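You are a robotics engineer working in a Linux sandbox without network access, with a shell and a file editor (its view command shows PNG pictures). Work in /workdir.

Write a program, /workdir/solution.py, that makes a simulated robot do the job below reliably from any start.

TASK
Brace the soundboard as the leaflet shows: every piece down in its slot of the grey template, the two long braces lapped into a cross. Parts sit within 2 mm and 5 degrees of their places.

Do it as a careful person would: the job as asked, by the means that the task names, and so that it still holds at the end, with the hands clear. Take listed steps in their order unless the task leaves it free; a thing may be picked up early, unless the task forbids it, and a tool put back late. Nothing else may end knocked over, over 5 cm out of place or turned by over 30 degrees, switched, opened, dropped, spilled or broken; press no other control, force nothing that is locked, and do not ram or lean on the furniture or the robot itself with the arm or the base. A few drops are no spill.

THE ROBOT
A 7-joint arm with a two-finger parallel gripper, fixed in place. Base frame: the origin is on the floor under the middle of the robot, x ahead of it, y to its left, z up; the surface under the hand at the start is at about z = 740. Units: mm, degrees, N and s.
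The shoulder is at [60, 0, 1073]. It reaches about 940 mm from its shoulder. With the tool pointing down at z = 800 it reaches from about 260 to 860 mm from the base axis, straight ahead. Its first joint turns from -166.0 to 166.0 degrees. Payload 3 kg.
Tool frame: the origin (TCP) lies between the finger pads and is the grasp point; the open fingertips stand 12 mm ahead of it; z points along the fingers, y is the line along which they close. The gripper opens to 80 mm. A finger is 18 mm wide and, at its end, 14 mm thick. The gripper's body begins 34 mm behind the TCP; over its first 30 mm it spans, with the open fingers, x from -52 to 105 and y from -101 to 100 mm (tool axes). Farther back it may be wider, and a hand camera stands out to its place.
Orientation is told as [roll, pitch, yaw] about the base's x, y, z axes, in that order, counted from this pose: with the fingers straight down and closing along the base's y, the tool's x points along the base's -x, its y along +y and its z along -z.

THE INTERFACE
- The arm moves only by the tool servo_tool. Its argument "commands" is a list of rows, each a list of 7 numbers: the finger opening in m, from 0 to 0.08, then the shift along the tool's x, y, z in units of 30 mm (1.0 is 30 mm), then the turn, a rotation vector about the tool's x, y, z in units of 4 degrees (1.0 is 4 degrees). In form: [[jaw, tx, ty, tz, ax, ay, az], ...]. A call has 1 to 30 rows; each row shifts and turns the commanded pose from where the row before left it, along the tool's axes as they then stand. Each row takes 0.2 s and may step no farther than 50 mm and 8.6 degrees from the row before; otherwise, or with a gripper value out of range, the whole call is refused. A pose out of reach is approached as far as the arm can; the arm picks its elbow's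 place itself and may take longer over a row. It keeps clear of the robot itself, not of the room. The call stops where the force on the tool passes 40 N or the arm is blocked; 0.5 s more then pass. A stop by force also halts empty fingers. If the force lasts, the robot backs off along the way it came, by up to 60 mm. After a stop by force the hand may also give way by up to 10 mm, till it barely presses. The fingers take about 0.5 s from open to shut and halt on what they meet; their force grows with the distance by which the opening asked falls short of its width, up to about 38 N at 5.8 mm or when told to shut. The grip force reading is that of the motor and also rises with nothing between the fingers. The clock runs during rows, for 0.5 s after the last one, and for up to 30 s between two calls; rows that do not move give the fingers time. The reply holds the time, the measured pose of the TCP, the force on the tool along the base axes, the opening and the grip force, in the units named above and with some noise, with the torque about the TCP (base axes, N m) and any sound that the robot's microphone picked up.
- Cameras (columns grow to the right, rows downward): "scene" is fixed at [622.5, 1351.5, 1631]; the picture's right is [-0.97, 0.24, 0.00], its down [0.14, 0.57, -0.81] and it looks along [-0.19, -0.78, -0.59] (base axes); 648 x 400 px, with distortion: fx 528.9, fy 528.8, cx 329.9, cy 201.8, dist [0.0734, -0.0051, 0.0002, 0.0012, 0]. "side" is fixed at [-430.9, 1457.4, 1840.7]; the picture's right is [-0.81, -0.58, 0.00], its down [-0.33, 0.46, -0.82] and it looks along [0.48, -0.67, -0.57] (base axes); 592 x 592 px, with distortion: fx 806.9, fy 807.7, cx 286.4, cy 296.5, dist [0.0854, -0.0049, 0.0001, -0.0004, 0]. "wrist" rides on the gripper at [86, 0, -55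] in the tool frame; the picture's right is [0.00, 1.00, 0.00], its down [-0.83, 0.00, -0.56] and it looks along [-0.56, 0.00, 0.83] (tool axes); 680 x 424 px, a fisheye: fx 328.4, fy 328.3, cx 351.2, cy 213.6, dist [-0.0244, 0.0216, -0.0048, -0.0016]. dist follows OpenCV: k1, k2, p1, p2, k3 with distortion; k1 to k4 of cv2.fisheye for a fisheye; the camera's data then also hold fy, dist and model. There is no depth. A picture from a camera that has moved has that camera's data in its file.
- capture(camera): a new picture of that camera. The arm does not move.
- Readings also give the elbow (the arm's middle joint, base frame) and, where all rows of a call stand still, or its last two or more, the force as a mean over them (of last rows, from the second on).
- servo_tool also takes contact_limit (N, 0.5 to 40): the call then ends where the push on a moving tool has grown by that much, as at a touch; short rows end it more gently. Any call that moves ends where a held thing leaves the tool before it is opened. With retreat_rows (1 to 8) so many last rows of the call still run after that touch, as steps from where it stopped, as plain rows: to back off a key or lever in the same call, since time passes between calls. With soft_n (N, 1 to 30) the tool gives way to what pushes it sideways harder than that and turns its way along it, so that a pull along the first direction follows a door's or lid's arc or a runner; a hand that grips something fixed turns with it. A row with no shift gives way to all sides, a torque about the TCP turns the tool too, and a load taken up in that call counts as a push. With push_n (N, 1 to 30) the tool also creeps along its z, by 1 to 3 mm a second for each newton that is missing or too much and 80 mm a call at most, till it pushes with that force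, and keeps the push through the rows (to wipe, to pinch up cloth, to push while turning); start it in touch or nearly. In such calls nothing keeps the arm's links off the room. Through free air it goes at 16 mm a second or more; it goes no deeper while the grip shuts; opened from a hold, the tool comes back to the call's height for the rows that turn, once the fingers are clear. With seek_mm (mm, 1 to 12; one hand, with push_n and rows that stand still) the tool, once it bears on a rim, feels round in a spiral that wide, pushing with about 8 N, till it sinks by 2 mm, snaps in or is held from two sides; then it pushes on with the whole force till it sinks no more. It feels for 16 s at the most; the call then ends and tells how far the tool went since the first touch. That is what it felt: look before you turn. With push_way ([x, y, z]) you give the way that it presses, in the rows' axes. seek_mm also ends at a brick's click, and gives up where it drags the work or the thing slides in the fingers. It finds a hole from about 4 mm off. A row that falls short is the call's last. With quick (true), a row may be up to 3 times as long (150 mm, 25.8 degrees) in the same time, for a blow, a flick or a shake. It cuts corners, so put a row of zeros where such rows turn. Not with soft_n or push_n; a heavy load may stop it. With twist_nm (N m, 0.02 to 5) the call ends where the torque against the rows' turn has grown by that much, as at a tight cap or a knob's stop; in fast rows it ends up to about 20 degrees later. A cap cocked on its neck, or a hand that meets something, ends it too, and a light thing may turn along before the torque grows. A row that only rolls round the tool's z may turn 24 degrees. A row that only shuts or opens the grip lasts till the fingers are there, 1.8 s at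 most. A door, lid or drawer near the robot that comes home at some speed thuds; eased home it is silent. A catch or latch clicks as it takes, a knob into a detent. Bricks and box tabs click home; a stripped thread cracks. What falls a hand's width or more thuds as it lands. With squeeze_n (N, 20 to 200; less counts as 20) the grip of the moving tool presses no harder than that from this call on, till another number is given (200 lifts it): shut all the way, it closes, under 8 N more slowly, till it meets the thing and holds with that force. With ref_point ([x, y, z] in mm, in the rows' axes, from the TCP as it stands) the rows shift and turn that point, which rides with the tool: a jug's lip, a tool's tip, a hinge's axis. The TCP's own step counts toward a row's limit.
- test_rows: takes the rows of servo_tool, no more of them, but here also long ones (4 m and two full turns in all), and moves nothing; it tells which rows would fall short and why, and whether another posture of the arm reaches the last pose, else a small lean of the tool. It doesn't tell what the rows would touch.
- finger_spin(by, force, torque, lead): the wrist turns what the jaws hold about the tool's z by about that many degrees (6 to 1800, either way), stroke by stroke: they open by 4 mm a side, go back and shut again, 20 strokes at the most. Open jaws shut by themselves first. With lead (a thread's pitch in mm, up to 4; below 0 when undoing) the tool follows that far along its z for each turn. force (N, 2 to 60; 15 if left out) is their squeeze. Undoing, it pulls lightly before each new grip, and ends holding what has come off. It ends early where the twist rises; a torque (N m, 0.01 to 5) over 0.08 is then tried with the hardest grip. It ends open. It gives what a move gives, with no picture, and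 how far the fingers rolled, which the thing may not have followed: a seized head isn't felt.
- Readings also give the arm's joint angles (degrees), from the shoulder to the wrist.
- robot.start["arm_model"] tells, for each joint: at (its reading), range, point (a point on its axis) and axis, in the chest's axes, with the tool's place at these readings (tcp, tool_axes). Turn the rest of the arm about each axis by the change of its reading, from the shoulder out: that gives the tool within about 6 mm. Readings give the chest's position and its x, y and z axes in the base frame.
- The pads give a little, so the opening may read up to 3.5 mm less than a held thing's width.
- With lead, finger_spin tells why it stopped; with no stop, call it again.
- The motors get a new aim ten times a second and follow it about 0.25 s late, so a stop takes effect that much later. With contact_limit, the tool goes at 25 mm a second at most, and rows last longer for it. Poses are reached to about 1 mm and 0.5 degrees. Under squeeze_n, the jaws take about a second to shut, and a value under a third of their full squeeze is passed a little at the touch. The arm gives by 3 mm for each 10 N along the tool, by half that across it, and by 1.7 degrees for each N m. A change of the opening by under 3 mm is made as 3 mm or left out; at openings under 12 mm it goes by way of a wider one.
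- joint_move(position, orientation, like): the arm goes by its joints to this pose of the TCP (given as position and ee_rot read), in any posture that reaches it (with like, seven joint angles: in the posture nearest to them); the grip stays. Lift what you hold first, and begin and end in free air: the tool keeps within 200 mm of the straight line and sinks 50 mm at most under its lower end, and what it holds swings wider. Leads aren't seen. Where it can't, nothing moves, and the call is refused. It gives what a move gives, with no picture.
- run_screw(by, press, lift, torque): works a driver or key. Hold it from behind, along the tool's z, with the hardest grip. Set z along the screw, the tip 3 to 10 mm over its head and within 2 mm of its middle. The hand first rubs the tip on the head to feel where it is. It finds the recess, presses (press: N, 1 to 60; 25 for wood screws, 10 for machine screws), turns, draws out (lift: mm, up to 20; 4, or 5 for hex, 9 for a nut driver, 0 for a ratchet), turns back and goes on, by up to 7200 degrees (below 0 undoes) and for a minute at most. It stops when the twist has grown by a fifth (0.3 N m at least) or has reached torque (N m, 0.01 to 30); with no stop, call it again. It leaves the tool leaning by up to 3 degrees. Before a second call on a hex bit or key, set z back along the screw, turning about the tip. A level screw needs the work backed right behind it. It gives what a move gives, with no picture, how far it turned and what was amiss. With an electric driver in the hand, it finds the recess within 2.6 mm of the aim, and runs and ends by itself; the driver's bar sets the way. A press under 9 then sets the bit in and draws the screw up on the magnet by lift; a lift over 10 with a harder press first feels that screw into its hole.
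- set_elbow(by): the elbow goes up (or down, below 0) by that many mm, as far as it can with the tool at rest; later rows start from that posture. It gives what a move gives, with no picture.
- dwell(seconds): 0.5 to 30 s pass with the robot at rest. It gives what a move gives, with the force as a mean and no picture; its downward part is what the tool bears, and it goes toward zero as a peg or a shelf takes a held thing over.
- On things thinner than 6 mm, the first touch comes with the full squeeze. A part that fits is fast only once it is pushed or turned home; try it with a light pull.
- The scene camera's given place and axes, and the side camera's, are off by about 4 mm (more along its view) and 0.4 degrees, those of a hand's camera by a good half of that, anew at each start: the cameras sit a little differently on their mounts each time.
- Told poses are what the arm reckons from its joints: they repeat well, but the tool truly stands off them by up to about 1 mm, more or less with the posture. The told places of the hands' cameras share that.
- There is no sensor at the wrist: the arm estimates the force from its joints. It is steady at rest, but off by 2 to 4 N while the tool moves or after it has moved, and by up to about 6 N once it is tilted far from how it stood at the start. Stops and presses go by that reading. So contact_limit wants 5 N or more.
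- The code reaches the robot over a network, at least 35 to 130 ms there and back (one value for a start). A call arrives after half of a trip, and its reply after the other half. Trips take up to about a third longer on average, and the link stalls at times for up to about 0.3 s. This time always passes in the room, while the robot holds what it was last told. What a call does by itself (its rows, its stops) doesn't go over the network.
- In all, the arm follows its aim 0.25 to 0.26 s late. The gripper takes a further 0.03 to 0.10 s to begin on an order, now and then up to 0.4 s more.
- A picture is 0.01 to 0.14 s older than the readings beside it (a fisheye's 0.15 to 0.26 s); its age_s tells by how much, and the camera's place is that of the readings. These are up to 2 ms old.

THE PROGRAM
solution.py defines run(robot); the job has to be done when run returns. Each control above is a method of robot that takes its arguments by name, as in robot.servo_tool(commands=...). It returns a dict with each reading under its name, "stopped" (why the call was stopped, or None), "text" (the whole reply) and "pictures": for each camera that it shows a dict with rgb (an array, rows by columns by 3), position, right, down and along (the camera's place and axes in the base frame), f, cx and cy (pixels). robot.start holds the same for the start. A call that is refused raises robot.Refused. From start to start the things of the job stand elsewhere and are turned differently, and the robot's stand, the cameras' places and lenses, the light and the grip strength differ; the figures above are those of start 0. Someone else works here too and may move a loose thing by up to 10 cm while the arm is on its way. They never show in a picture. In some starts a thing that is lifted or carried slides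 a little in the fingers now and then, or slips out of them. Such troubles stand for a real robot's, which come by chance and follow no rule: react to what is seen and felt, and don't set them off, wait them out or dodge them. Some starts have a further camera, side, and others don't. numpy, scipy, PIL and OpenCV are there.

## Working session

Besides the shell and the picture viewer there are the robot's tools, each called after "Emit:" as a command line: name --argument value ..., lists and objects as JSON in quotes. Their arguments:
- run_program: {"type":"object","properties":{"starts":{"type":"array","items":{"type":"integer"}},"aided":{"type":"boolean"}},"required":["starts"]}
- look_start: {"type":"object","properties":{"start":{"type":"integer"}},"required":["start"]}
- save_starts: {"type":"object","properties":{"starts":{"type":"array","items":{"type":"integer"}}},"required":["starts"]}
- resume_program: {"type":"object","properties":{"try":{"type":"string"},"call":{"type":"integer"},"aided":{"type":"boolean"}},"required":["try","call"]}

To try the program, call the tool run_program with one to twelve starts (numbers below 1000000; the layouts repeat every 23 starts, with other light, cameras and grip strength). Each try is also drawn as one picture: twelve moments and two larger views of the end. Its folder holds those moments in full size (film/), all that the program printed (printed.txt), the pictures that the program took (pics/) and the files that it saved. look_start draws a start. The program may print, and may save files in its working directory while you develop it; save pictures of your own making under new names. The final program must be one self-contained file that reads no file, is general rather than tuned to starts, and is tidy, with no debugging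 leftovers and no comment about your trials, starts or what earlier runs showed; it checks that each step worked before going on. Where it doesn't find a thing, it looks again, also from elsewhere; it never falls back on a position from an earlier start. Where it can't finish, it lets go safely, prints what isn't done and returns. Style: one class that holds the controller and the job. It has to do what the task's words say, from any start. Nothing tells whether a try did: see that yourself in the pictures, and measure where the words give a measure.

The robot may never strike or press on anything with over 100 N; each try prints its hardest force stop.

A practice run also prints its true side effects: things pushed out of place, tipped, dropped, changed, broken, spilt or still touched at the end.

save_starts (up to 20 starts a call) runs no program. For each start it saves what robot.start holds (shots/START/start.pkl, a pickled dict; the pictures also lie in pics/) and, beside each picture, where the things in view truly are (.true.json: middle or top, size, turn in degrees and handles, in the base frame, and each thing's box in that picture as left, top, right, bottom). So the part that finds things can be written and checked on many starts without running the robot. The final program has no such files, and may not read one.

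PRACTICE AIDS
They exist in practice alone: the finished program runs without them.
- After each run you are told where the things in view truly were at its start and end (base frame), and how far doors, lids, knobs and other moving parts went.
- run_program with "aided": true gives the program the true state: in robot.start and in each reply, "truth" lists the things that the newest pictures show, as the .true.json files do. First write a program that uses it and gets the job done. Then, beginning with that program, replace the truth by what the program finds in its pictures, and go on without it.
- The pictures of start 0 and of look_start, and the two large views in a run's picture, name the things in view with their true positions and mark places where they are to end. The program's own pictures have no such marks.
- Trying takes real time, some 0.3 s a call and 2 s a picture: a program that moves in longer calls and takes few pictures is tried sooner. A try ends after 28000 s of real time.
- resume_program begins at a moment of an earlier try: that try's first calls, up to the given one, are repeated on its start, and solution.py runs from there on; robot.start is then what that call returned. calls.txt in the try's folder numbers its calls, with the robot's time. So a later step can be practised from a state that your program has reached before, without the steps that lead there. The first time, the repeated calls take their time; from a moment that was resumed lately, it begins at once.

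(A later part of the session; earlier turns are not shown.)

```bash
cd /workdir; cat src/e_work.py
```

```text
    # ------------------------------------------------------------ finding one piece

    def middle(self, thing):
        return carry(thing.pose, [0, 0, thing.piece.height / 2])

    def forget(self, thing):
        self.loose = [other for other in self.loose if other is not thing]

    def open_view(self, view, thing=None):
        """The view without all that is known, but for this thing and the slot that it lies in."""
        index = self.slot_at(thing) if thing else None
        shapes = self.known_shapes(view, self.things(thing), [i for i in range(len(STEPS)) if i != index])
        view.seams = index is None and not self.held
        view.floor = 0.0 if index is None else self.slot(index)[2, 3] + min(SLOT_DEPTH, thing.piece.height - 1)
        return masked(view, shapes + (self.rims(view) if index is None or thing.piece.tone == 'pale' else []))

    def search(self, place):
        """Looks from several sides at the surroundings of a place for whatever pieces are missing."""
        self.jaw = 80.0
        point = np.r_[place[:2], self.table]
        bearing, height = polar(shift(*point) @ DOWN)[0], 130 - self.chance(30)
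        wrists = np.array([-90, 0, 90, 180]) - 15 + self.chance(25)
        poses = [self.vantage(point, [bearing + wrist], height) for wrist in (wrists if self.wrist < 45 else wrists[::-1])]
        views = [self.look(pose) for pose in poses if pose is not None]
        if views:
            self.find_pieces(views, point, 240)

    def choose(self, index):
        """The loose piece for a step: one that was dropped on the board, else the nearest that stands upright."""
        piece, slot = STEPS[index][0], self.slot(index)
        for offset in (None, 0, 12):
            if offset is not None:
                self.loose = []
                self.find_pieces(self.survey(offset), self.board[:3, 3], 720)
                for place in self.drops[::-1]:
                    if self.is_missing(piece):
                        self.search(place)
            suitable = [thing for thing in self.loose if thing.piece is piece]
            if suitable:
                return min(suitable, key=lambda thing: norm((thing.pose - slot)[:2, 3]) + self.chance(300)
                           + 2000 * (self.middle(thing)[2] < self.table + 12))
        raise RuntimeError(f'no {piece.name} was found')

    def inspect(self, thing):
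        """Looks at a loose piece from its side, and unless it lies plainly on the mat from elsewhere too, to learn how it lies.

        Gives the views if it is there.
        """
        piece, middle, index = thing.piece, self.middle(thing), self.slot_at(thing)
        streak = middle[:2], thing.pose[:2, 0] / norm(thing.pose[:2, 0]), piece.length
        self.jaw, yaw, views, found = 80.0, heading(thing.pose), [], SimpleNamespace(score=0.0)
        for aside in (90, 120):
            pose = self.vantage(middle, [yaw + aside, yaw - aside], 42 + piece.length / 9, 32 if index is None else 0)
            if pose is None:
                break
            yaw = heading(pose @ DOWN)
            views.append(self.open_view(self.look(pose), thing))
            found = self.identify(streak, [piece], views, self.floors(thing)) if index is None else self.fit_in_slot(index, views[0])
            note('   side', brief(found) if found.score else 0)  #DEV
            if index is not None or found.score < 0.15 or found.score > 0.8 and found.level and found.level < self.board[2, 3] + BASE_TOP:
                break
        if found.score < 0.55:
            self.forget(thing)
            return None
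        vars(thing).update(vars(found))
        if index is None and self.look_alike(piece) is not piece:
            self.tell_apart(thing, views[0])
        return views

    def tell_apart(self, thing, view):
        """Swaps the names of the cross braces unless this one's notch is where its name says."""
        piece, twin = thing.piece, self.look_alike(thing.piece)
        self.trust = min(self.trust, 0.3) + notch_on_top(thing.pose, view) * (1 if piece is LOW_CROSS else -1)
        note('   trust', self.trust)  #DEV
        if self.trust < 0:
            self.trust = -self.trust
            for other in self.loose:
                other.piece = twin if other is thing else piece if other.piece is twin else other.piece
            raise RuntimeError('the cross braces were not told apart')

    # ------------------------------------------------------------ planning

    def workable(self, tool, jaw, floor, gap):
        return in_reach(tool) and clearance(tool, hand_points(jaw), floor) > gap

    def seat_for(self, index, grip, walls):
        """The piece's pose in its slot that the hand can reach with this grip, if any."""
        seats = [self.slot(index) @ twin for twin in STEPS[index][0].twins]
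        seats = [seat for seat in seats if self.workable(shift(z=15) @ seat @ inv(grip), 40, walls, 0)]
        return min(seats, key=lambda seat: self.effort(seat @ inv(grip)), default=None)

    def usual_grasp(self, index, pose, floor, walls):
        """A grasp with which a piece can go straight into its slot, if there is one: the camera looks at its nearer end."""
        piece, grasps = STEPS[index][0], []
        for x, flip in [(x, flip) for x in piece.holds for flip in ([0, 180] if x == 0 else [180 * (x > 0)])]:
            grip = inv(shift(x, 0, piece.tips + 12) @ turn(z=flip) @ DOWN)
            tool, seat = pose @ inv(grip), self.seat_for(index, grip, walls)
            if seat is not None and pose[2, 2] > 0.99 and self.workable(tool, piece.width + 7, floor, 0.3):
                cost = self.effort(tool) + 10 * strain(seat @ inv(grip)) + self.chance(200)
                grasps.append(SimpleNamespace(tool=tool, axis=1, opening=piece.width + 7, cost=cost))
        return min(grasps, key=lambda grasp: grasp.cost, default=None)

    def holds(self, thing):
        """Frames on top of a piece, however it lies, with y along an axis across which the jaws can span it."""
        piece, rotation = thing.piece, thing.pose[:3, :3]
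        up = abs(rotation[2]).argmax()
        for axis in {0, 1, 2} - {up}:
            along = 3 - up - axis
            frame = np.eye(4)
            frame[:3, 1], frame[:3, 2] = np.eye(3)[axis], np.eye(3)[up] * np.sign(rotation[2, up])
            frame[:3, 0] = np.cross(frame[:3, 1], frame[:3, 2])
            points = carry(inv(frame), piece.points)
            middle, half = (points[:, 0].max() + points[:, 0].min()) / 2, np.ptp(points[:, 0]) / 2
            places = np.arange(0, 9, 4) if along else np.arange(0, 46 if piece is PLATE else half - 4, 5)
            for x in np.r_[places, -places[1:]]:
                near = points[abs(points[:, 0] - middle - x) < 8]
                (_, left, bottom), (_, right, top) = near.min(0), near.max(0)
                if right - left < 65:
                    spot = thing.pose @ frame @ shift(middle + x, (left + right) / 2, top - 2)
                    yield SimpleNamespace(frame=spot, axis=axis, span=right - left, height=top - bottom, cost=abs(x) / 8 + 8 * (axis == 0))

    def any_grasp(self, thing, floor):
        """The least awkward grasp that gets hold of a piece where the usual ones do not."""
        leans = [(turn(z=flip) @ turn(roll, pitch), 1.2 * abs(roll) + 0.4 * abs(pitch))
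                 for flip in (0, 180) for roll in range(-27, 28, 3) for pitch in range(-40, 41, 5)]
        options = [(hold.cost + cost + self.chance(8), hold, lean) for hold in self.holds(thing) for lean, cost in leans]
        bodies, best = {}, SimpleNamespace(cost=np.inf)
        for cost, hold, lean in sorted(options, key=lambda option: option[0]):
            tool = hold.frame @ lean @ shift(z=12) @ DOWN
            if cost > best.cost or not in_reach(tool, 725):
                continue
            opening = max(round(hold.span) + 5.5, 12.5)
            if opening not in bodies:
                bodies[opening] = np.vstack([hand_points(opening), hand_points(opening - 6)])
            body = bodies[opening]
            deepest = hold.height - 2.5 + hold.span / 2 * abs(lean[2, 1]) + 4 * (thing.level is None)
            tool = tool @ shift(z=min((clearance(tool, body, floor) - 1.2) / -tool[2, 2], deepest))
            faces = between_jaws(thing.piece, inv(tool) @ thing.pose, hold.axis)
            bite = 0 if faces is None else min(12 - face[:, 2].min() for face in faces)
            if bite > 2 and in_reach(tool, 716) and min(clearance(tool @ shift(z=-z), body, floor) for z in (0, 8, 25)) > 0.7:
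                cost += 60 / min(bite, hold.height) + max(stretch(tool) - 708, 0) + strain(tool) / 3
                if cost < best.cost:
                    best = SimpleNamespace(tool=tool, axis=hold.axis, opening=opening, cost=cost, shallow=bite < min(3, hold.height / 2))
        return best if best.cost < np.inf else None

    def chance(self, size):
        """Noise for a cost once a step has failed, so that it is not tried the same way over and over."""
        return self.dice.uniform(0, size) if self.restless else 0.0

    def parking_place(self, index):
        """A bare place on the mat nearby where the held piece can be laid, stood up and taken with a usual grasp."""
        piece, now = self.held.piece, self.aim @ self.grip
        rest = nearest_rest(piece, self.held.pose)
        floor, walls, body = self.terrain(self.things(), 6), self.terrain([]), hand_points(self.width + 7)
        half = np.array([piece.length / 2 + 12, piece.width / 2 + 24 + (piece.height / 2 + 8) * (rest[2, 2] < 0.5)])
        room = ground(-half, half + 1, 0, 4).reshape(-1, 3)
        places = ground(now[:2, 3] - 720, now[:2, 3] + 720, self.table, 24).reshape(-1, 3)
        places = [place for place in places if 300 < norm((place - SHOULDER)[:2]) < 720 and self.is_bare(place[None])]
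        options = itertools.product(places, range(-180, 180, 15))
        for place, spin in sorted(options, key=lambda o: norm(o[0] - now[:3, 3]) + 1.5 * abs(o[1])):
            pose = shift(*place) @ turn(z=heading(now) + spin)
            points, tool = carry(pose, room), pose @ rest @ inv(self.grip)
            if self.is_bare(points) and floor(points).max() < self.table + 1 and in_reach(tool) and strain(tool) < 15:
                lowest = carry(tool, body)[:, 2].min()
                if clearance(tool, body, floor) > lowest - self.table - 0.5 and self.usual_grasp(index, pose, floor, walls):
                    return shift(z=max(self.table - lowest, 0)) @ pose @ rest
        raise RuntimeError(f'there is no room to lay the {piece.name} down')

    def hover_pose(self, seat):
        """Where to hold the piece for a look at it and its slot: where the camera sees it against plain template."""
        piece, toe = self.held.piece, np.sign(self.grip[0, 0])
        points = piece.points[carry(self.grip, piece.points)[:, 0] > 5]
        weights = 1 + 8 * (points[:, 0] * toe > piece.length / 2 - 0.5)
        poses = [seat @ shift(toe * x, side * (piece.width + y), 21) for x in (0, 10, 20) for y in (7, 12, 17) for side in (1, -1)]
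        local = inv(self.board) @ np.array(poses)
        eyes = np.array([carry(pose @ inv(self.grip), CAMERA) for pose in local])[:, None]
        rays = np.array([carry(pose, points) for pose in local]) - eyes
        scores = bareness(eyes - rays * eyes[..., 2:] / rays[..., 2:]) @ weights / weights.sum()
        return max(zip(poses, scores), key=lambda o: o[1] - 0.03 * norm((o[0] - seat)[:2, 3]) + self.chance(1))[0] @ inv(self.grip)

    # ------------------------------------------------------------ handling

    def sight(self, thing, tool, views, floor):
        """Takes a last look at a piece from behind this tool pose, and gives the pose as it has to be then."""
        piece, grip = thing.piece, inv(tool) @ thing.pose
        self.jaw = 80.0
        back = next((z for z in (38, 50, 65) if clearance(tool @ shift(z=-z), hand_points(80), floor) > 5), 80)
        view = self.open_view(self.look(tool @ shift(z=-back)), thing)
        pose = fit_piece(piece, thing.pose, [view] + views, [3, 3, 0.3, 0.03, 0.03, 2] if thing.level else [3, 3, 3, 3, 3, 2])
        pose = fit_piece(piece, pose, [view], [0.5, 1, 0.05, 0.02, 0.02, 0.5], (4, 2, 2))
        note('   along', (inv(thing.pose) @ pose)[:3, 3], heading(inv(thing.pose) @ pose), agreement(piece, pose, [view]), 'dz', thing.level and pose[2, 3] - thing.level)  #DEV
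        if agreement(piece, pose, [view]) < 0.5:
            raise RuntimeError(f'the {piece.name} does not lie as it seemed to')
        thing.pose = at_height(pose, 0.3 * pose[2, 3] + 0.7 * thing.level) if thing.level else pose
        return thing.pose @ inv(grip)

    def pick(self, thing, grasp, views, floor):
        piece, tool = thing.piece, self.sight(thing, grasp.tool, views, floor)
        self.set_jaw(grasp.opening)
        above = tool @ shift(z=-piece.height - 3)
        self.move(line(self.aim, above, 12))
        self.trim(above, np.zeros(3), (1.2, 0.7, 2))
        if self.send(line(self.aim, self.aim @ inv(above) @ tool, 3), contact_limit=10):
            raise RuntimeError(f'the fingers met something on the way to the {piece.name}')
        self.trim(tool, np.zeros(3), (1.5, 1.0, 0.3 if piece.height < 10 else 0.6))
        self.set_jaw(0)
        grip, width = squeezed(piece, inv(self.at) @ thing.pose, grasp.axis)
        note('   width', self.width, width, 'axis', grasp.axis, polar(self.at))  #DEV
        if abs(self.width - width + 1) > 2.5:
            raise RuntimeError(f'the fingers did not close on the {piece.name}')
        self.forget(thing)
        self.held, self.grip = thing, grip
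        self.move(line(self.aim, shift(z=14) @ self.aim, 6))

    def let_go(self):
        """Takes the load off the fingers, opens them a little and draws them away."""
        piece, self.held = self.held.piece, None
        self.send(line(self.aim, at_height(self.aim, self.at[2, 3] + 0.7), 2))
        self.set_jaw(max(self.width + 6, 12.5))
        self.move(line(self.aim, self.aim @ shift(z=-piece.height - 12), 6))

    def lay_down(self, pose):
        """Lowers the held piece onto this place until it bears."""
        thing, tool = self.held, pose @ inv(self.grip)
        self.travel(shift(z=16) @ tool)
        self.send(line(self.aim, shift(z=-1.5) @ tool, 2) + [shift(z=-1.5) @ tool])
        thing.pose = at_height(pose, self.table + nearest_rest(thing.piece, pose)[2, 3])
        self.let_go()
        self.loose.append(thing)

    def roll_over(self, thing, views, floor):
        """Rolls a piece from its back onto its side, or from its side onto its underside. Tells whether there was room.

        One fingertip, leaning, presses on an upper edge, draws it over the edge below and sinks, so that the piece swings round.
        """
        piece, up = thing.piece, np.round(thing.pose[2, :3])
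        size, depth = (piece.height, piece.width) if up[2] else (piece.width, piece.height)
        jaw, scatter = size + depth + 6, self.chance(0.1) - self.chance(0.1)
< truncated lines 240-253 >
... turn(roll) @ shift(0, jaw / 2, 12) @ turn(z=way.flip) @ DOWN
                    for y, z, roll in path]

        places = np.arange(0, piece.length / 2 - 15, 15)
        ways = [SimpleNamespace(edge=lower_edge(inward), x=x, flip=flip, lean=lean)
                for inward in ([(0, 1, 0), (0, -1, 0)] if up[2] else [(0, 0, 1)])
                for x in np.r_[places, -places[1:]] for flip in (0, 180) for lean in (14, 0)]
        ways = [way for way in ways if all(self.workable(tool, jaw, floor, 0.5) for tool in stations(thing.pose, way))]
        if not ways:
            return False
        way = min(ways, key=lambda w: self.effort(stations(thing.pose, w)[0]) + 5 * abs(w.x) - 40 * w.lean + self.chance(300))
        self.sight(thing, shift(z=size) @ stations(thing.pose, way)[-1], views, floor)
        self.set_jaw(jaw)
        jaw, edge = self.width, thing.pose @ way.edge
        start = stations(thing.pose, way)[0]
        self.move(line(self.aim, shift(z=12) @ start, 8) + line(shift(z=12) @ start, start, 6))
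        self.trim(start, np.array([0, 0, 12]), (2, 0.4, 0.4))
        stages = stations(shift(*(self.aim - start)[:3, 3]) @ thing.pose, way)
        self.send([pose for a, b in zip(stages, stages[1:]) for pose in line(a, b, piece.width / 2)])
        note('   rolled', way.lean, carry(inv(edge) @ self.at, (0, 0, 12)) - [0, jaw / 2, 0], REC.log[-1][2]['force'])  #DEV
        away = shift(*edge[:3, 1] * -2) @ self.aim
        self.move(line(self.aim, away, 1) + line(away, shift(z=max(size, depth) + 12) @ away, 6))
        thing.pose = edge @ shift(y=0.6 * size) @ turn(90) @ inv(way.edge)
        return True

    def drag_clear(self, thing, views, floor):
        """Presses on a hemmed-in piece with the shut fingers and draws it to where there is more room. Tells whether it could."""
        piece, frame = thing.piece, shift(*self.middle(thing)) @ turn(z=heading(thing.pose))
        half, topples = np.array([piece.length / 2 + 22, 30]), thing.pose[2, 2] > 0.7 and piece.height > piece.width
        room, spine = carry(frame, ground(-half, half + 1, 0, 3).reshape(-1, 3)), spine_of(thing)

        def crowding(angle):
            way = (frame @ turn(z=angle))[:3, 0] * 30
            crowded = np.mean([floor(room + way * share) > room[:, 2] - 2 for share in (0.3, 0.6, 1)])
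            crowded += np.mean([(floor(spine + way * share) > spine[:, 2]).any() for share in (0.2, 0.4, 0.6, 0.8, 1)])
            crowded += 0.1 * (np.ptp(floor(spine + way)) > 3)
            return crowded + 0.15 * topples * abs(np.sin(np.radians(angle))) + self.overboard(shift(*way) @ frame) + self.chance(0.1), way

        way = min(map(crowding, range(0, 360, 30)), key=lambda option: option[0])[1]
        tools = [(hold.cost + abs(pitch) / 4 + abs(edge) / 3, hold.frame @ turn(z=yaw) @ turn(y=pitch) @ shift(edge, 0, 12) @ DOWN)
                 for hold in self.holds(thing) for yaw in range(0, 360, 15) for pitch, edge in ((0, 0), (0, 6), (20, -9), (-20, 9))]
        tools.sort(key=lambda option: option[0] + self.effort(option[1]) / 50 + self.chance(3))
        tool = next((tool for _, tool in tools if all(self.workable(shift(*way * share) @ tool, 0, floor, -1) for share in (0, 0.3, 0.6, 1))), None)
        if tool is None:
            return False
        tool = self.sight(thing, tool, views, floor)
        self.set_jaw(0)
        above = tool @ shift(z=-8)
        self.move(line(self.aim, above, 10))
        self.trim(above, np.zeros(3), (1, 1, 0.4))
        self.send(line(self.aim, self.aim @ shift(z=8), 2), contact_limit=12)
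        note('   drag', way, polar(self.at), REC.log[-1][2]['force'])  #DEV
        self.send(line(self.aim, shift(*way) @ self.aim, 3), contact_limit=20)
        note('   dragged', REC.log[-1][2]['force'])  #DEV
        self.move(line(self.aim, self.aim @ shift(z=-25), 6))
        thing.pose = shift(*way) @ thing.pose
        return True

    def aim_at_slot(self, index, seat):
        """Holds the piece beside its slot and measures both in one picture. Gives the seat, or None if the piece slid."""
        piece = self.held.piece
        view = self.look(self.hover_pose(seat))
        held = SimpleNamespace(piece=piece, pose=self.at @ self.grip)
        open_view = self.open_view(view)
        pose = fit_piece(piece, held.pose, [open_view], [4, 1, 2, 0.3, 2, 1], (16, 10, 6, 3, 2))
        toe = np.array([np.sign(self.grip[0, 0]) * piece.length / 2, 0, 3])
        slide = inv(held.pose) @ pose
        note('   in hand', carry(slide, toe) - toe, rotvec(slide), agreement(piece, pose, [open_view]))  #DEV
        if norm(carry(slide, toe) - toe) > 2.8 or norm(rotvec(slide)) > 2.8:
            return None
        held.pose = fit_piece(piece, held.pose, [open_view], [1, 1, 0.05, 0.05, 0.03, 1], (6, 4, 2, 2))
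        if agreement(piece, held.pose, [open_view]) < 0.5:
            return None
        self.grip = inv(self.at) @ held.pose
        view = masked(view, [shape for thing in self.things() + [held] for shape in outlines(thing.piece, thing.pose, view)], 3)
        others = [i for i in self.empty_slots() if i != index]
        board, _ = fit_slots(view, self.board, [index] + others, [1.5, 1.5, 0.3, 0.05, 0.05, 0.4], (8, 5, 3))
        board, share = fit_slots(view, board, [index], [0.3, 0.3, 0.01, 0.01, 0.01, 0.1], (3, 2, 2))
        note('   grip', self.grip[:3, 3], 'slot', (inv(seat) @ board @ inv(self.board) @ seat)[:3, 3], heading(inv(self.board) @ board), share)  #DEV
        if share < 0.3:
            raise RuntimeError(f'the slot of the {piece.name} was not made out')
        return board @ inv(self.board) @ seat

    def insert(self, index, seat):
        """Dips the piece's nearer end into the slot, slides it up to the slot's end and lowers the rest after it.

        The lapped brace has no play lengthwise and goes straight down. Tells whether the piece went in.
        """
        piece = self.held.piece
        lapped = piece is HIGH_CROSS
        toe = np.sign(self.grip[0, 0]) * piece.length / 2
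        give = 0 if lapped else np.sign(toe)
        back = give * (2.4 if piece is PLATE else 1.4)
        tilt = np.sign(toe) * max(np.degrees(3.5 / piece.length), 1.0 if lapped else 1.3, 4 * (piece is PLATE))
        bottom = max(0, SLOT_DEPTH + 12 - self.grip[2, 3])          # the fingertips may meet the template first
        above = SLOT_DEPTH + 2 + 3 * lapped
        guide = carry(self.grip, (LAP + (toe - LAP) / 3 if lapped else toe, 0, 0))

        def tool(x, y, z, tilted):
            return seat @ shift(x + toe, y, z) @ turn(y=tilt * tilted) @ shift(-toe) @ inv(self.grip)

        self.move(line(self.aim, tool(0, 0, 21, 0), 8))
        tries = [(0, 0), (0, 0.5), (0, -0.5), (0.7, 0), (-0.7, 0), (0, 0), (0.7, 0.5), (-0.7, -0.5), (0.7, -0.5), (-0.7, 0.5),
                 (0, 1.0), (0, -1.0), (1.4, 0), (-1.4, 0)]
        for x, y in tries:
            start = tool(x - back, y, above, 1)
            self.move(line(self.aim, start, 5), contact_limit=14)
            self.trim(start, guide, (0.22 if lapped else 0.6, 0.17, 0.7))
            offset = shift(*(self.aim - start)[:3, 3])
            stages = [self.aim] + [offset @ stage for stage in (
                tool(x - back, y, 2, 1), tool(x + 0.9 * give, y, 2, 1), tool(x + 0.9 * give, y, bottom, 0),
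                tool(x + 0.3 * give, y, bottom - 1.5, 0))]
            self.send([pose for a, b in zip(stages, stages[1:]) for pose in line(a, b, 1.5)] + stages[-1:], contact_limit=14)
            height = carry(inv(seat) @ self.at, self.grip[:3, 3] * [0, 0, 1])[2]
            note('   tap', x, y, height - bottom, (inv(seat) @ self.at @ self.grip)[:2, 3], rotvec(inv(seat) @ self.at @ self.grip), REC.log[-1][2]['force'])  #DEV
            if height < bottom + 0.42 * (SLOT_DEPTH - bottom):
                return True
            self.move(line(self.aim, shift(z=above + 2 - height) @ self.aim, 4))
        return False

    def rub_home(self, thing):
        """Presses both ends of the plate with the open fingertips, and rubs it into its slot if it rides on the rim.

        Tells whether the fingertips then rest on the template.
        """
        slot = self.slot(0)
        level = min((slot @ shift(z=SLOT_DEPTH + 12) @ turn(z=yaw) @ DOWN for yaw in (90, -90)), key=self.effort)
        pressed = shift(z=-1.5) @ level
        self.travel(shift(z=16) @ level)
        self.send(line(self.aim, pressed, 2.5) + [pressed] * 2)
        note('   pressed', self.at[2, 3] - level[2, 3], REC.log[-1][2]['force'])  #DEV
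        if self.at[2, 3] > level[2, 3] + 1.5:
            home = shift(*(slot - thing.pose)[:2, 3]) @ pressed
            spiral = [shift(angle / 5 * np.cos(angle), angle / 5 * np.sin(angle)) @ home for angle in np.arange(0, 19, 0.5)]
            self.send(line(pressed, home, 1) + spiral + line(spiral[-1], pressed, 1), contact_limit=22)
            note('   rubbed', self.at[2, 3] - level[2, 3], REC.log[-1][2]['force'])  #DEV
        flush = self.at[2, 3] < level[2, 3] + 1.5
        self.move(line(self.aim, shift(z=20) @ self.aim, 6))
        return flush

    def check(self, index):
        """Looks whether a piece lies in its slot with both ends down; one that rides on the rim counts as loose."""
        piece, slot = STEPS[index][0], self.slot(index)
        self.seated.pop(index, None)
        thing = SimpleNamespace(piece=piece, pose=slot)
        self.loose.append(thing)
        if self.inspect(thing):
            ends = carry(inv(slot) @ thing.pose, rectangle(piece.length, 0))[:, 2]
            note('   ends', ends[:2], (inv(slot) @ thing.pose)[:2, 3])  #DEV
            if self.rub_home(thing) if piece is PLATE else ends.max() < 2.5 and norm((thing.pose - slot)[:2, 3]) < 1.9:
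                self.forget(thing)
                self.seated[index] = SimpleNamespace(piece=piece, pose=slot)
        return index in self.seated

    def recover(self):
        """Frees the hand after a trouble, and looks for a piece that it lost."""
        lost = (self.at @ self.grip)[:3, 3] if self.held and self.width < 3 else None
        if lost is not None:
            self.held = None
        if not self.held:
            self.set_jaw(max(self.width + 5, self.jaw, 12.5))
        self.send(line(self.aim, shift(z=30) @ self.aim, 8) + [shift(z=30) @ self.aim])
        self.resync()
        if abs(self.twist) > 80:
            self.unwind()
        if lost is not None:
            self.drops.append(lost)
            self.search(lost)

    # ------------------------------------------------------------ the steps

    def attempt(self, index):
        """Brings a step's piece one stage nearer to its slot."""
        if self.held:
            self.lay_down(self.parking_place(index))
        if self.restless and self.is_missing(STEPS[index][0]) and self.check(index):
            return
        thing = self.choose(index)
        views = self.inspect(thing)
        if views is None:
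            self.refuted.append(self.middle(thing))
            self.search(self.middle(thing))
            return
        roomy, tight, walls = self.terrain(self.things(thing), 2.4), self.terrain(self.things(thing), 1), self.terrain([])
        floor = tight if self.chance(1) > 0.5 else roomy
        if thing.pose[2, 2] < 0.7 and self.roll_over(thing, views, floor):
            return
        usual = self.usual_grasp(index, thing.pose, floor, walls) if thing.level or thing.piece.height > 10 else None
        grasp = usual or self.any_grasp(thing, floor) or self.any_grasp(thing, tight)
        if not usual and (grasp is None or grasp.shallow) and self.drag_clear(thing, views, tight):
            return
        if grasp is None:
            raise RuntimeError(f'the {thing.piece.name} lies where the hand cannot take it')
        self.pick(thing, grasp, views, floor)
        seat = self.seat_for(index, self.grip, walls) if usual else None
        if seat is not None:
            seat = self.aim_at_slot(index, seat)
        if seat is not None and self.insert(index, seat):
            self.let_go()
            if not self.check(index) and self.is_missing(thing.piece):
                self.search(seat[:3, 3])
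                self.restless = True

    def persist(self, step, done, tries, trouble):
        """Repeats a step until it is done, freeing the hand after each trouble."""
        upset = self.restless = False
        for count in range(tries):
            if done():
                return
            self.restless = self.restless or upset or count > 2
            try:
                if upset:
                    self.recover()
                upset = False
                step()
            except RuntimeError as error:
                trouble, upset = error, True
        if not done():
            raise RuntimeError(trouble)

    def seat_pieces(self):
        for index in self.empty_slots():
            trouble = f'the {STEPS[index][0].name} did not go into its slot'
            self.persist(lambda: self.attempt(index), lambda: index in self.seated, 24, trouble)

    def review(self):
        """Looks over the whole board, and closely at each piece that does not show clearly in its slot."""
        self.jaw = 80.0
        facing = heading(self.aim @ DOWN)
        poses = [self.vantage(carry(self.board, (x, 0, 0)), [facing], 150, 25) for x in (-110, 70)]
        views = [self.look(pose) for pose in poses if pose is not None]
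        for index, thing in sorted(self.seated.items())[1:]:          # the sunken plate cannot have been dislodged
            del self.seated[index]
            scores = [agreement(thing.piece, thing.pose, [self.open_view(view, thing)]) for view in views]
            note('   review', index, np.array(scores))  #DEV
            self.seated[index] = thing
            if max(scores, default=0) < 0.55:
                self.check(index)

    def withdraw(self):
        """Puts down whatever the hand still holds and takes it clear of the work."""
        with suppress(RuntimeError):
            self.recover()
            if self.held:
                self.lay_down(self.parking_place(self.empty_slots()[0]))
        with suppress(RuntimeError):
            if self.held:
                self.send(line(self.aim, at_height(self.aim, self.table), 4), contact_limit=8)
                self.let_go()
        with suppress(RuntimeError):
            bearing, radius, _, wrist, _, _ = polar(self.aim, self.wrist)
            self.travel(unpolar(bearing, min(radius, 520), self.table + 260, np.clip(wrist, -90, 160)))

    def run(self):
        try:
            self.persist(self.get_bearings, lambda: self.bench is not None, 3, None)
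            self.seat_pieces()
            with suppress(RuntimeError):
                self.review()
            self.seat_pieces()
        except RuntimeError as error:
            print(f'Not finished: {error}. Not in their slots:', ', '.join(STEPS[i][0].name for i in self.empty_slots()))
        self.withdraw()


def run(robot):
    Job(robot).run()
```

```bash
cd /workdir; cat dev/exp11.py; cat dev/exp16.py; cat src/z_dev.py; cat dev/sum.py
```

```text
def DEV(j):
    rng=np.random.default_rng(int(abs(j.at[0,3]*100+j.at[1,3]*10))+SEED); armed=[False]; move=Job.move; travel=Job.travel
    def dropping(self,poses,**o):
        if not (self.held and armed[0] and len(poses)>12 and self.aim[2,3]<900 and not o): return move(self,poses,**o)
        armed[0]=False; k=int(rng.integers(4,len(poses))); a=max(0,k-20)
        if a: self.send(poses[:a])
        part=(poses+poses[-1:]*3)[a:k+3]; steps=[inv(p)@q for p,q in zip([self.aim]+part,part)]
        rows=[[(0 if i<len(part)-3 else self.width+14)/1000,*(s[:3,3]/30).tolist(),*(rotvec(s)/4).tolist()] for i,s in enumerate(steps)]
        self.read(self.robot.servo_tool(commands=rows)); self.resync(); self.set_jaw(0)
        raise RuntimeError(f'the {self.held.piece.name} slipped (test)')
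    Job.move=dropping
    j.persist(j.get_bearings, lambda: j.bench is not None, 3, None)
    for i in range(14):
        armed[0]=True; n=len(REC.log)
        try: j.persist(lambda: j.attempt(i), lambda: i in j.seated, 10, 'no')
        except RuntimeError as e:
            print('FAILED',i,n,e); note('FAILED',i); armed[0]=False
            if i<2: return
            j.recover()
            if j.held: j.lay_down(j.parking_place(i))
SEED=0
def DEV(j):
    at,w,tw,wr=j.at,j.width,j.twist,j.wrist; restore(j,'039_start133',341,'inspect'); j.at,j.width,j.twist,j.wrist=at,w,tw,wr; j.resync()
    try: j.persist(lambda: j.attempt(10), lambda: 10 in j.seated, 24, 'no')
    except RuntimeError as e: print(e)
    for piece in (THICK,GRAFT,TAIL,THICK,THICK):
        thing=next(t for t in j.loose if t.piece is piece); v=j.inspect(thing); out=[piece.name]
        if piece is THICK:
            true=thing.pose; thing.pose=true@shift(z=piece.height)@turn(180); s=j.sight
            j.sight=lambda th,tool,v,f: (setattr(th,'pose',true),s(th,tool,v,f),setattr(th,'pose',th.pose@shift(z=piece.height)@turn(180)))
            out.append(j.roll_over(thing,v,j.terrain(j.things(thing),1))); del j.sight
            for k in range(3):
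                v=j.inspect(thing); out.append(v and np.round(thing.pose[2,:3],1))
                if v is None or thing.pose[2,2]>.7: break
                j.roll_over(thing,v,j.terrain(j.things(thing),1))
        print(*out)


import pickle, time, traceback
class Recorder:
    def __init__(s, robot):
        s.robot, s.start, s.Refused, s.log = robot, robot.start, robot.Refused, []
    def __getattr__(s, name):
        def call(**kw):
            r = getattr(s.robot, name)(**kw)
            q = {k: v for k, v in r.items() if k != 'text'}
            if q.get('pictures'):
                q['pictures'] = {n: dict(p, rgb=None) for n, p in q['pictures'].items()}
            s.log.append((name, kw, q))
            if r['stopped']: note('   stop:', r['stopped'][:90], 'z=%.1f w=%.1f' % (r['position'][2], r['grip_width']), r['force'])
            return r
        return call
NOTES, SNAPS = [], []
def note(*a): NOTES.append('%d ' % len(REC.log) + ' '.join(str(np.round(x, 2)) if isinstance(x, (float, np.ndarray, np.floating)) else str(x) for x in a))
def brief(x):
    if isinstance(x, np.ndarray) and x.shape == (4, 4): return '(%.1f %.1f %.1f %.1f)' % (*x[:3, 3], heading(x))
    if hasattr(x, 'piece'): return x.piece.name + brief(x.pose) + ('%.2f' % x.score if hasattr(x, 'score') else '')
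    if isinstance(x, (int, bool, float, np.bool_)) or x is None: return str(x)
    return '.'
def traced(name):
    f = getattr(Job, name)
    def g(self, *a):
        SNAPS.append((len(REC.log), name, pickle.dumps(([x for x in a if not hasattr(x, 'rgb') and not callable(x) and not isinstance(x, list)] if name != 'find_pieces' else list(a[1:]), {k: v for k, v in vars(self).items() if k != 'robot' and (k != 'bare' or len(SNAPS) < 7)}))))
        try: r = f(self, *a)
        except RuntimeError as e:
            if name in ('attempt', 'get_bearings', 'recover'): note(name, 'TROUBLE', e)
            raise
        if name not in ('attempt',): note(name, *[brief(x) for x in a], '->', brief(r))
        if name == 'find_pieces': note('   missing', [p.name for p in self.missing()])
        return r
    setattr(Job, name, g)
for _n in 'attempt get_bearings recover find_pieces feel_template inspect any_grasp drag_clear roll_over pick lay_down aim_at_slot insert check'.split(): traced(_n)
def restore(j, run, n, name=None):
    import glob
    KINDS = {k.name: k for k in (PLATE, LOW_CROSS, HIGH_CROSS, LONG_TONE, SHORT_TONE, FINGER, GRAFT, THICK, TAIL, PLATE_REST)}
    snaps = pickle.load(open(glob.glob(f'/workdir/runs/{run}*/log.pkl')[0], 'rb'))[2]
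    k, nm, b = [x for x in snaps if x[0] <= n and name in (None, x[1])][-1]; a, st = pickle.loads(b); st.pop("bare", 0) if callable(st.get("bare")) else 0; vars(j).update(st); j.bare = pickle.loads(snaps[6][2])[1]['bare']
    for t in j.things() + ([j.held] if j.held else []) + [x for x in a if hasattr(x, 'piece')]: t.piece = KINDS[t.piece.name]
    return a
def run(robot):
    global REC
    np.set_printoptions(suppress=True, linewidth=200, precision=2)
    REC = Recorder(robot); j = Job(REC); t = time.process_time()
    try: DEV(j) if 'DEV' in globals() else j.run()
    except Exception: print(traceback.format_exc()[-900:])
    print('calls', len(REC.log), 'cpu %.0f' % (time.process_time() - t), 'seated', len(j.seated))
    pickle.dump((dict(robot.start, pictures=None), REC.log, SNAPS), open('log.pkl', 'wb')); open('trace.txt', 'w').write('\n'.join(NOTES) + '\n')
"""short account of runs: true end errors against the program's own slots, and troubles"""
exec(open('/workdir/dev/lib.py').read())
import re
for d in sorted(glob.glob('/workdir/runs/'+sys.argv[1]+'*')):
    T=open(d+'/trace.txt').read().replace('top-notched cross brace','X1').replace('bottom-notched cross brace','X2').replace('finger brace','F').split('\n'); out=[]
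    for l in T:
        n=l.split(' ')[0]
        if 'TROUBLE' in l: out.append(n+'!'+l.split('TROUBLE ')[1].replace('the ','').replace(' out of fingers','')[:34])
        elif 'FAILED' in l: out.append('\n  '+l)
        elif ' lay_down' in l: out.append(n+' park')
        elif ' stand_up' in l or ' roll_over' in l: out.append(n+' standup'+l[-5:].strip()[0])
        elif ' drag_clear' in l: out.append(n+' drag'+l[-5:].strip()[0])
        elif ' any_grasp' in l: out.append(n+' any')
        elif 'aim_at_slot' in l and l.endswith('None'): out.append(n+' slid')
        elif ' inspect' in l and l.endswith('None'): out.append(n+' gone:'+l.split()[2][:5])
        elif ' insert' in l and l.endswith('False'): out.append(n+' NOT IN')
        elif ' check' in l and l.endswith('False'): out.append(n+' CHECK'+l.split()[2])
        elif ' missing [\'' in l: out.append(n+' miss'+l.split('missing')[1][:22])
        elif ' short [' in l: out.append(n+' short')
        elif ' rubbed' in l: out.append(n+' rub'+l.split()[2])
        elif 'passed its limit' in l: out.append(n+' FORCE')
    out=[o.replace(' slipped (test)','*').replace('standup','su') for o in out if not o.endswith(' any') and not o.endswith(' park')][:70]
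    print(d.split('/')[-1],'taps',sum(' tap ' in l for l in T),'picks',sum(' pick ' in l for l in T),':','; '.join(out))
```

```bash
cd /workdir; grep -n -E "search|inspect|attempt|drop|choose" runs/041_start138/trace.txt | tail -40 | cut -c1-150; echo; grep -n -E "search|inspect|attempt|drop|choose" runs/041_start145/trace.txt | tail -30 | cut -c1-150
```

```text
353:608 inspect finger brace(303.4 271.2 754.9 -135.0) -> None
356:610 inspect finger brace(313.7 246.0 759.6 42.8)0.94 -> .
365:624 inspect finger brace(303.4 271.2 754.9 -135.0) -> None
368:626 inspect finger brace(313.5 509.8 739.7 42.8)0.84 -> .
381:644 inspect finger brace(302.8 270.7 754.7 -135.0)0.89 -> .
385:646 inspect finger brace(495.6 -285.0 739.6 6.9)0.95 -> .
391:656 attempt TROUBLE the finger brace slipped (test)
396:668 inspect finger brace(458.2 122.6 754.9 -90.0) -> None
399:670 inspect finger brace(409.0 86.6 759.8 88.0)0.88 -> .
412:688 inspect finger brace(458.1 122.0 754.4 -90.0)0.86 -> .
428:752 inspect finger brace(552.2 315.6 758.4 129.6)0.67 -> None
444:834 inspect finger brace(551.5 315.3 757.1 130.2)0.58 -> .
447:837 attempt TROUBLE the finger brace does not lie as it seemed to
450:841 inspect finger brace(551.5 315.3 757.1 130.2)0.58 -> None
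454:851 inspect finger brace(352.2 122.6 754.9 -90.0) -> None
469:914 inspect finger brace(513.4 99.3 751.8 85.7)0.57 -> None
473:926 inspect finger brace(352.2 122.6 754.9 -90.0) -> None
519:1131 attempt TROUBLE no finger brace was found
522:1135 inspect finger brace(352.2 122.6 754.9 -90.0) -> None
568:1347 attempt TROUBLE no finger brace was found
571:1351 inspect finger brace(352.2 122.6 754.9 -90.0) -> None
617:1554 attempt TROUBLE no finger brace was found
620:1558 inspect finger brace(352.2 122.6 754.9 -90.0) -> None
666:1771 attempt TROUBLE no finger brace was found
669:1775 inspect finger brace(352.2 122.6 754.9 -90.0) -> None
715:1982 attempt TROUBLE no finger brace was found
718:1986 inspect finger brace(352.2 122.6 754.9 -90.0) -> None
764:2201 attempt TROUBLE no finger brace was found
768:2205 inspect neck graft(308.3 -133.0 739.8 28.6)0.88 -> .
774:2215 attempt TROUBLE the neck graft slipped (test)
779:2229 inspect neck graft(339.6 -99.2 739.6 58.6)0.84 -> .
793:2251 inspect neck graft(404.8 57.9 754.5 0.0)0.96 -> .
797:2254 inspect thick cross bar(503.1 -59.9 739.8 0.6)0.87 -> .
803:2265 attempt TROUBLE the thick cross bar slipped (test)
808:2277 inspect thick cross bar(448.6 46.2 763.5 5.4)0.85 -> .
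821:2295 inspect thick cross bar(405.6 88.2 755.0 -0.0)0.92 -> .
825:2297 inspect tail block(482.6 653.2 739.2 88.1)0.91 -> .
831:2308 attempt TROUBLE the tail block slipped (test)
836:2321 inspect tail block(454.3 550.5 739.3 51.9)0.92 -> .
849:2343 inspect tail block(404.4 414.7 753.5 -0.1)0.92 -> .

354:595 attempt TROUBLE the finger brace slipped (test)
359:609 inspect finger brace(479.9 159.1 755.0 -45.0) -> None
364:630 inspect finger brace(490.1 232.3 760.1 164.4)0.75 -> None
368:640 inspect finger brace(479.9 159.1 755.0 -45.0) -> None
373:660 inspect finger brace(491.1 232.0 760.1 165.7)0.67 -> None
377:670 inspect finger brace(479.9 159.1 755.0 -45.0) -> None
382:692 inspect finger brace(489.9 232.4 760.1 165.2)0.55 -> None
386:702 inspect finger brace(479.9 159.1 755.0 -45.0) -> None
401:767 inspect finger brace(325.9 178.4 756.5 73.8)0.60 -> None
405:779 inspect finger brace(479.9 159.1 755.0 -45.0) -> None
459:1028 attempt TROUBLE no finger brace was found
462:1032 inspect finger brace(479.9 159.1 755.0 -45.0) -> None
516:1283 attempt TROUBLE no finger brace was found
519:1287 inspect finger brace(479.9 159.1 755.0 -45.0) -> None
573:1536 attempt TROUBLE no finger brace was found
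576:1540 inspect finger brace(479.9 159.1 755.0 -45.0) -> None
617:1731 inspect finger brace(318.5 170.6 761.7 71.0)0.53 -> None
621:1743 inspect finger brace(495.2 240.1 764.6 167.3)0.66 -> .
635:1763 inspect neck graft(668.9 -54.4 739.8 71.1)0.86 -> .
641:1772 attempt TROUBLE the neck graft slipped (test)
646:1784 inspect neck graft(613.0 76.4 739.9 57.7)0.87 -> .
659:1801 inspect neck graft(562.8 150.5 754.5 44.9)0.96 -> .
663:1803 inspect thick cross bar(677.8 83.7 739.9 56.0)0.83 -> .
669:1812 attempt TROUBLE the thick cross bar slipped (test)
674:1824 inspect thick cross bar(528.3 174.9 759.9 41.0)0.97 -> .
687:1851 inspect thick cross bar(541.8 171.2 755.5 45.0)0.94 -> .
691:1853 inspect tail block(133.3 508.0 739.2 1.6)0.93 -> .
697:1863 attempt TROUBLE the tail block slipped (test)
702:1875 inspect tail block(183.9 494.8 739.1 18.4)0.97 -> .
715:1894 inspect tail block(309.7 403.0 753.9 44.9)0.91 -> .
```

```bash
cd /workdir; sed -n 412,432p runs/041_start138/trace.txt | cut -c1-170; echo; sed -n 350,366p runs/041_start145/trace.txt | cut -c1-170; sed -n 1,5p runs/041_start145/calls.txt
```

```text
688 inspect finger brace(458.1 122.0 754.4 -90.0)0.86 -> .
688    ends [-0.4  -0.53] [ 0.55 -0.14]
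688 check 9 -> True
707 find_pieces . . 720 -> None
707    missing ['finger brace']
715 find_pieces . . 240 -> None
715    missing ['finger brace']
723 find_pieces . . 240 -> None
723    missing ['finger brace']
732 find_pieces . . 240 -> None
732    missing ['finger brace']
740 find_pieces . . 240 -> None
740    missing ['finger brace']
750 find_pieces . . 240 -> None
750    missing []
752    side finger brace(554.1 313.7 763.4 118.8)0.45
752 inspect finger brace(552.2 315.6 758.4 129.6)0.67 -> None
760 find_pieces . . 240 -> None
760    missing ['finger brace']
780 find_pieces . . 720 -> None
780    missing ['finger brace']

589    trim 0 [ 0.12 -0.08  0.4 ] [-0.1   0.1   0.18]
590    trim 0 [ 0.39 -0.58  0.4 ] [-0.1   0.1   0.18]
591    width 5.8 7.0 axis 1 [ 71.72 766.29 758.    91.18   0.1    0.1 ]
592 pick finger brace(300.0 727.2 739.8 163.1)0.94 . . . -> None
595 attempt TROUBLE the finger brace slipped (test)
606 find_pieces . . 240 -> None
606    missing ['finger brace']
606 recover -> None
609    side finger brace(479.7 159.3 760.0 -45.0)0.20
609 inspect finger brace(479.9 159.1 755.0 -45.0) -> None
609 check 10 -> False
627 find_pieces . . 720 -> None
627    missing []
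630    side finger brace(495.2 236.4 763.4 163.7)0.44
630 inspect finger brace(490.1 232.3 760.1 164.4)0.75 -> None
638 find_pieces . . 240 -> None
638    missing ['finger brace']
1 0.1 s capture
2 5.6 s servo_tool
3 5.7 s capture
4 10.2 s servo_tool
5 10.3 s capture
```

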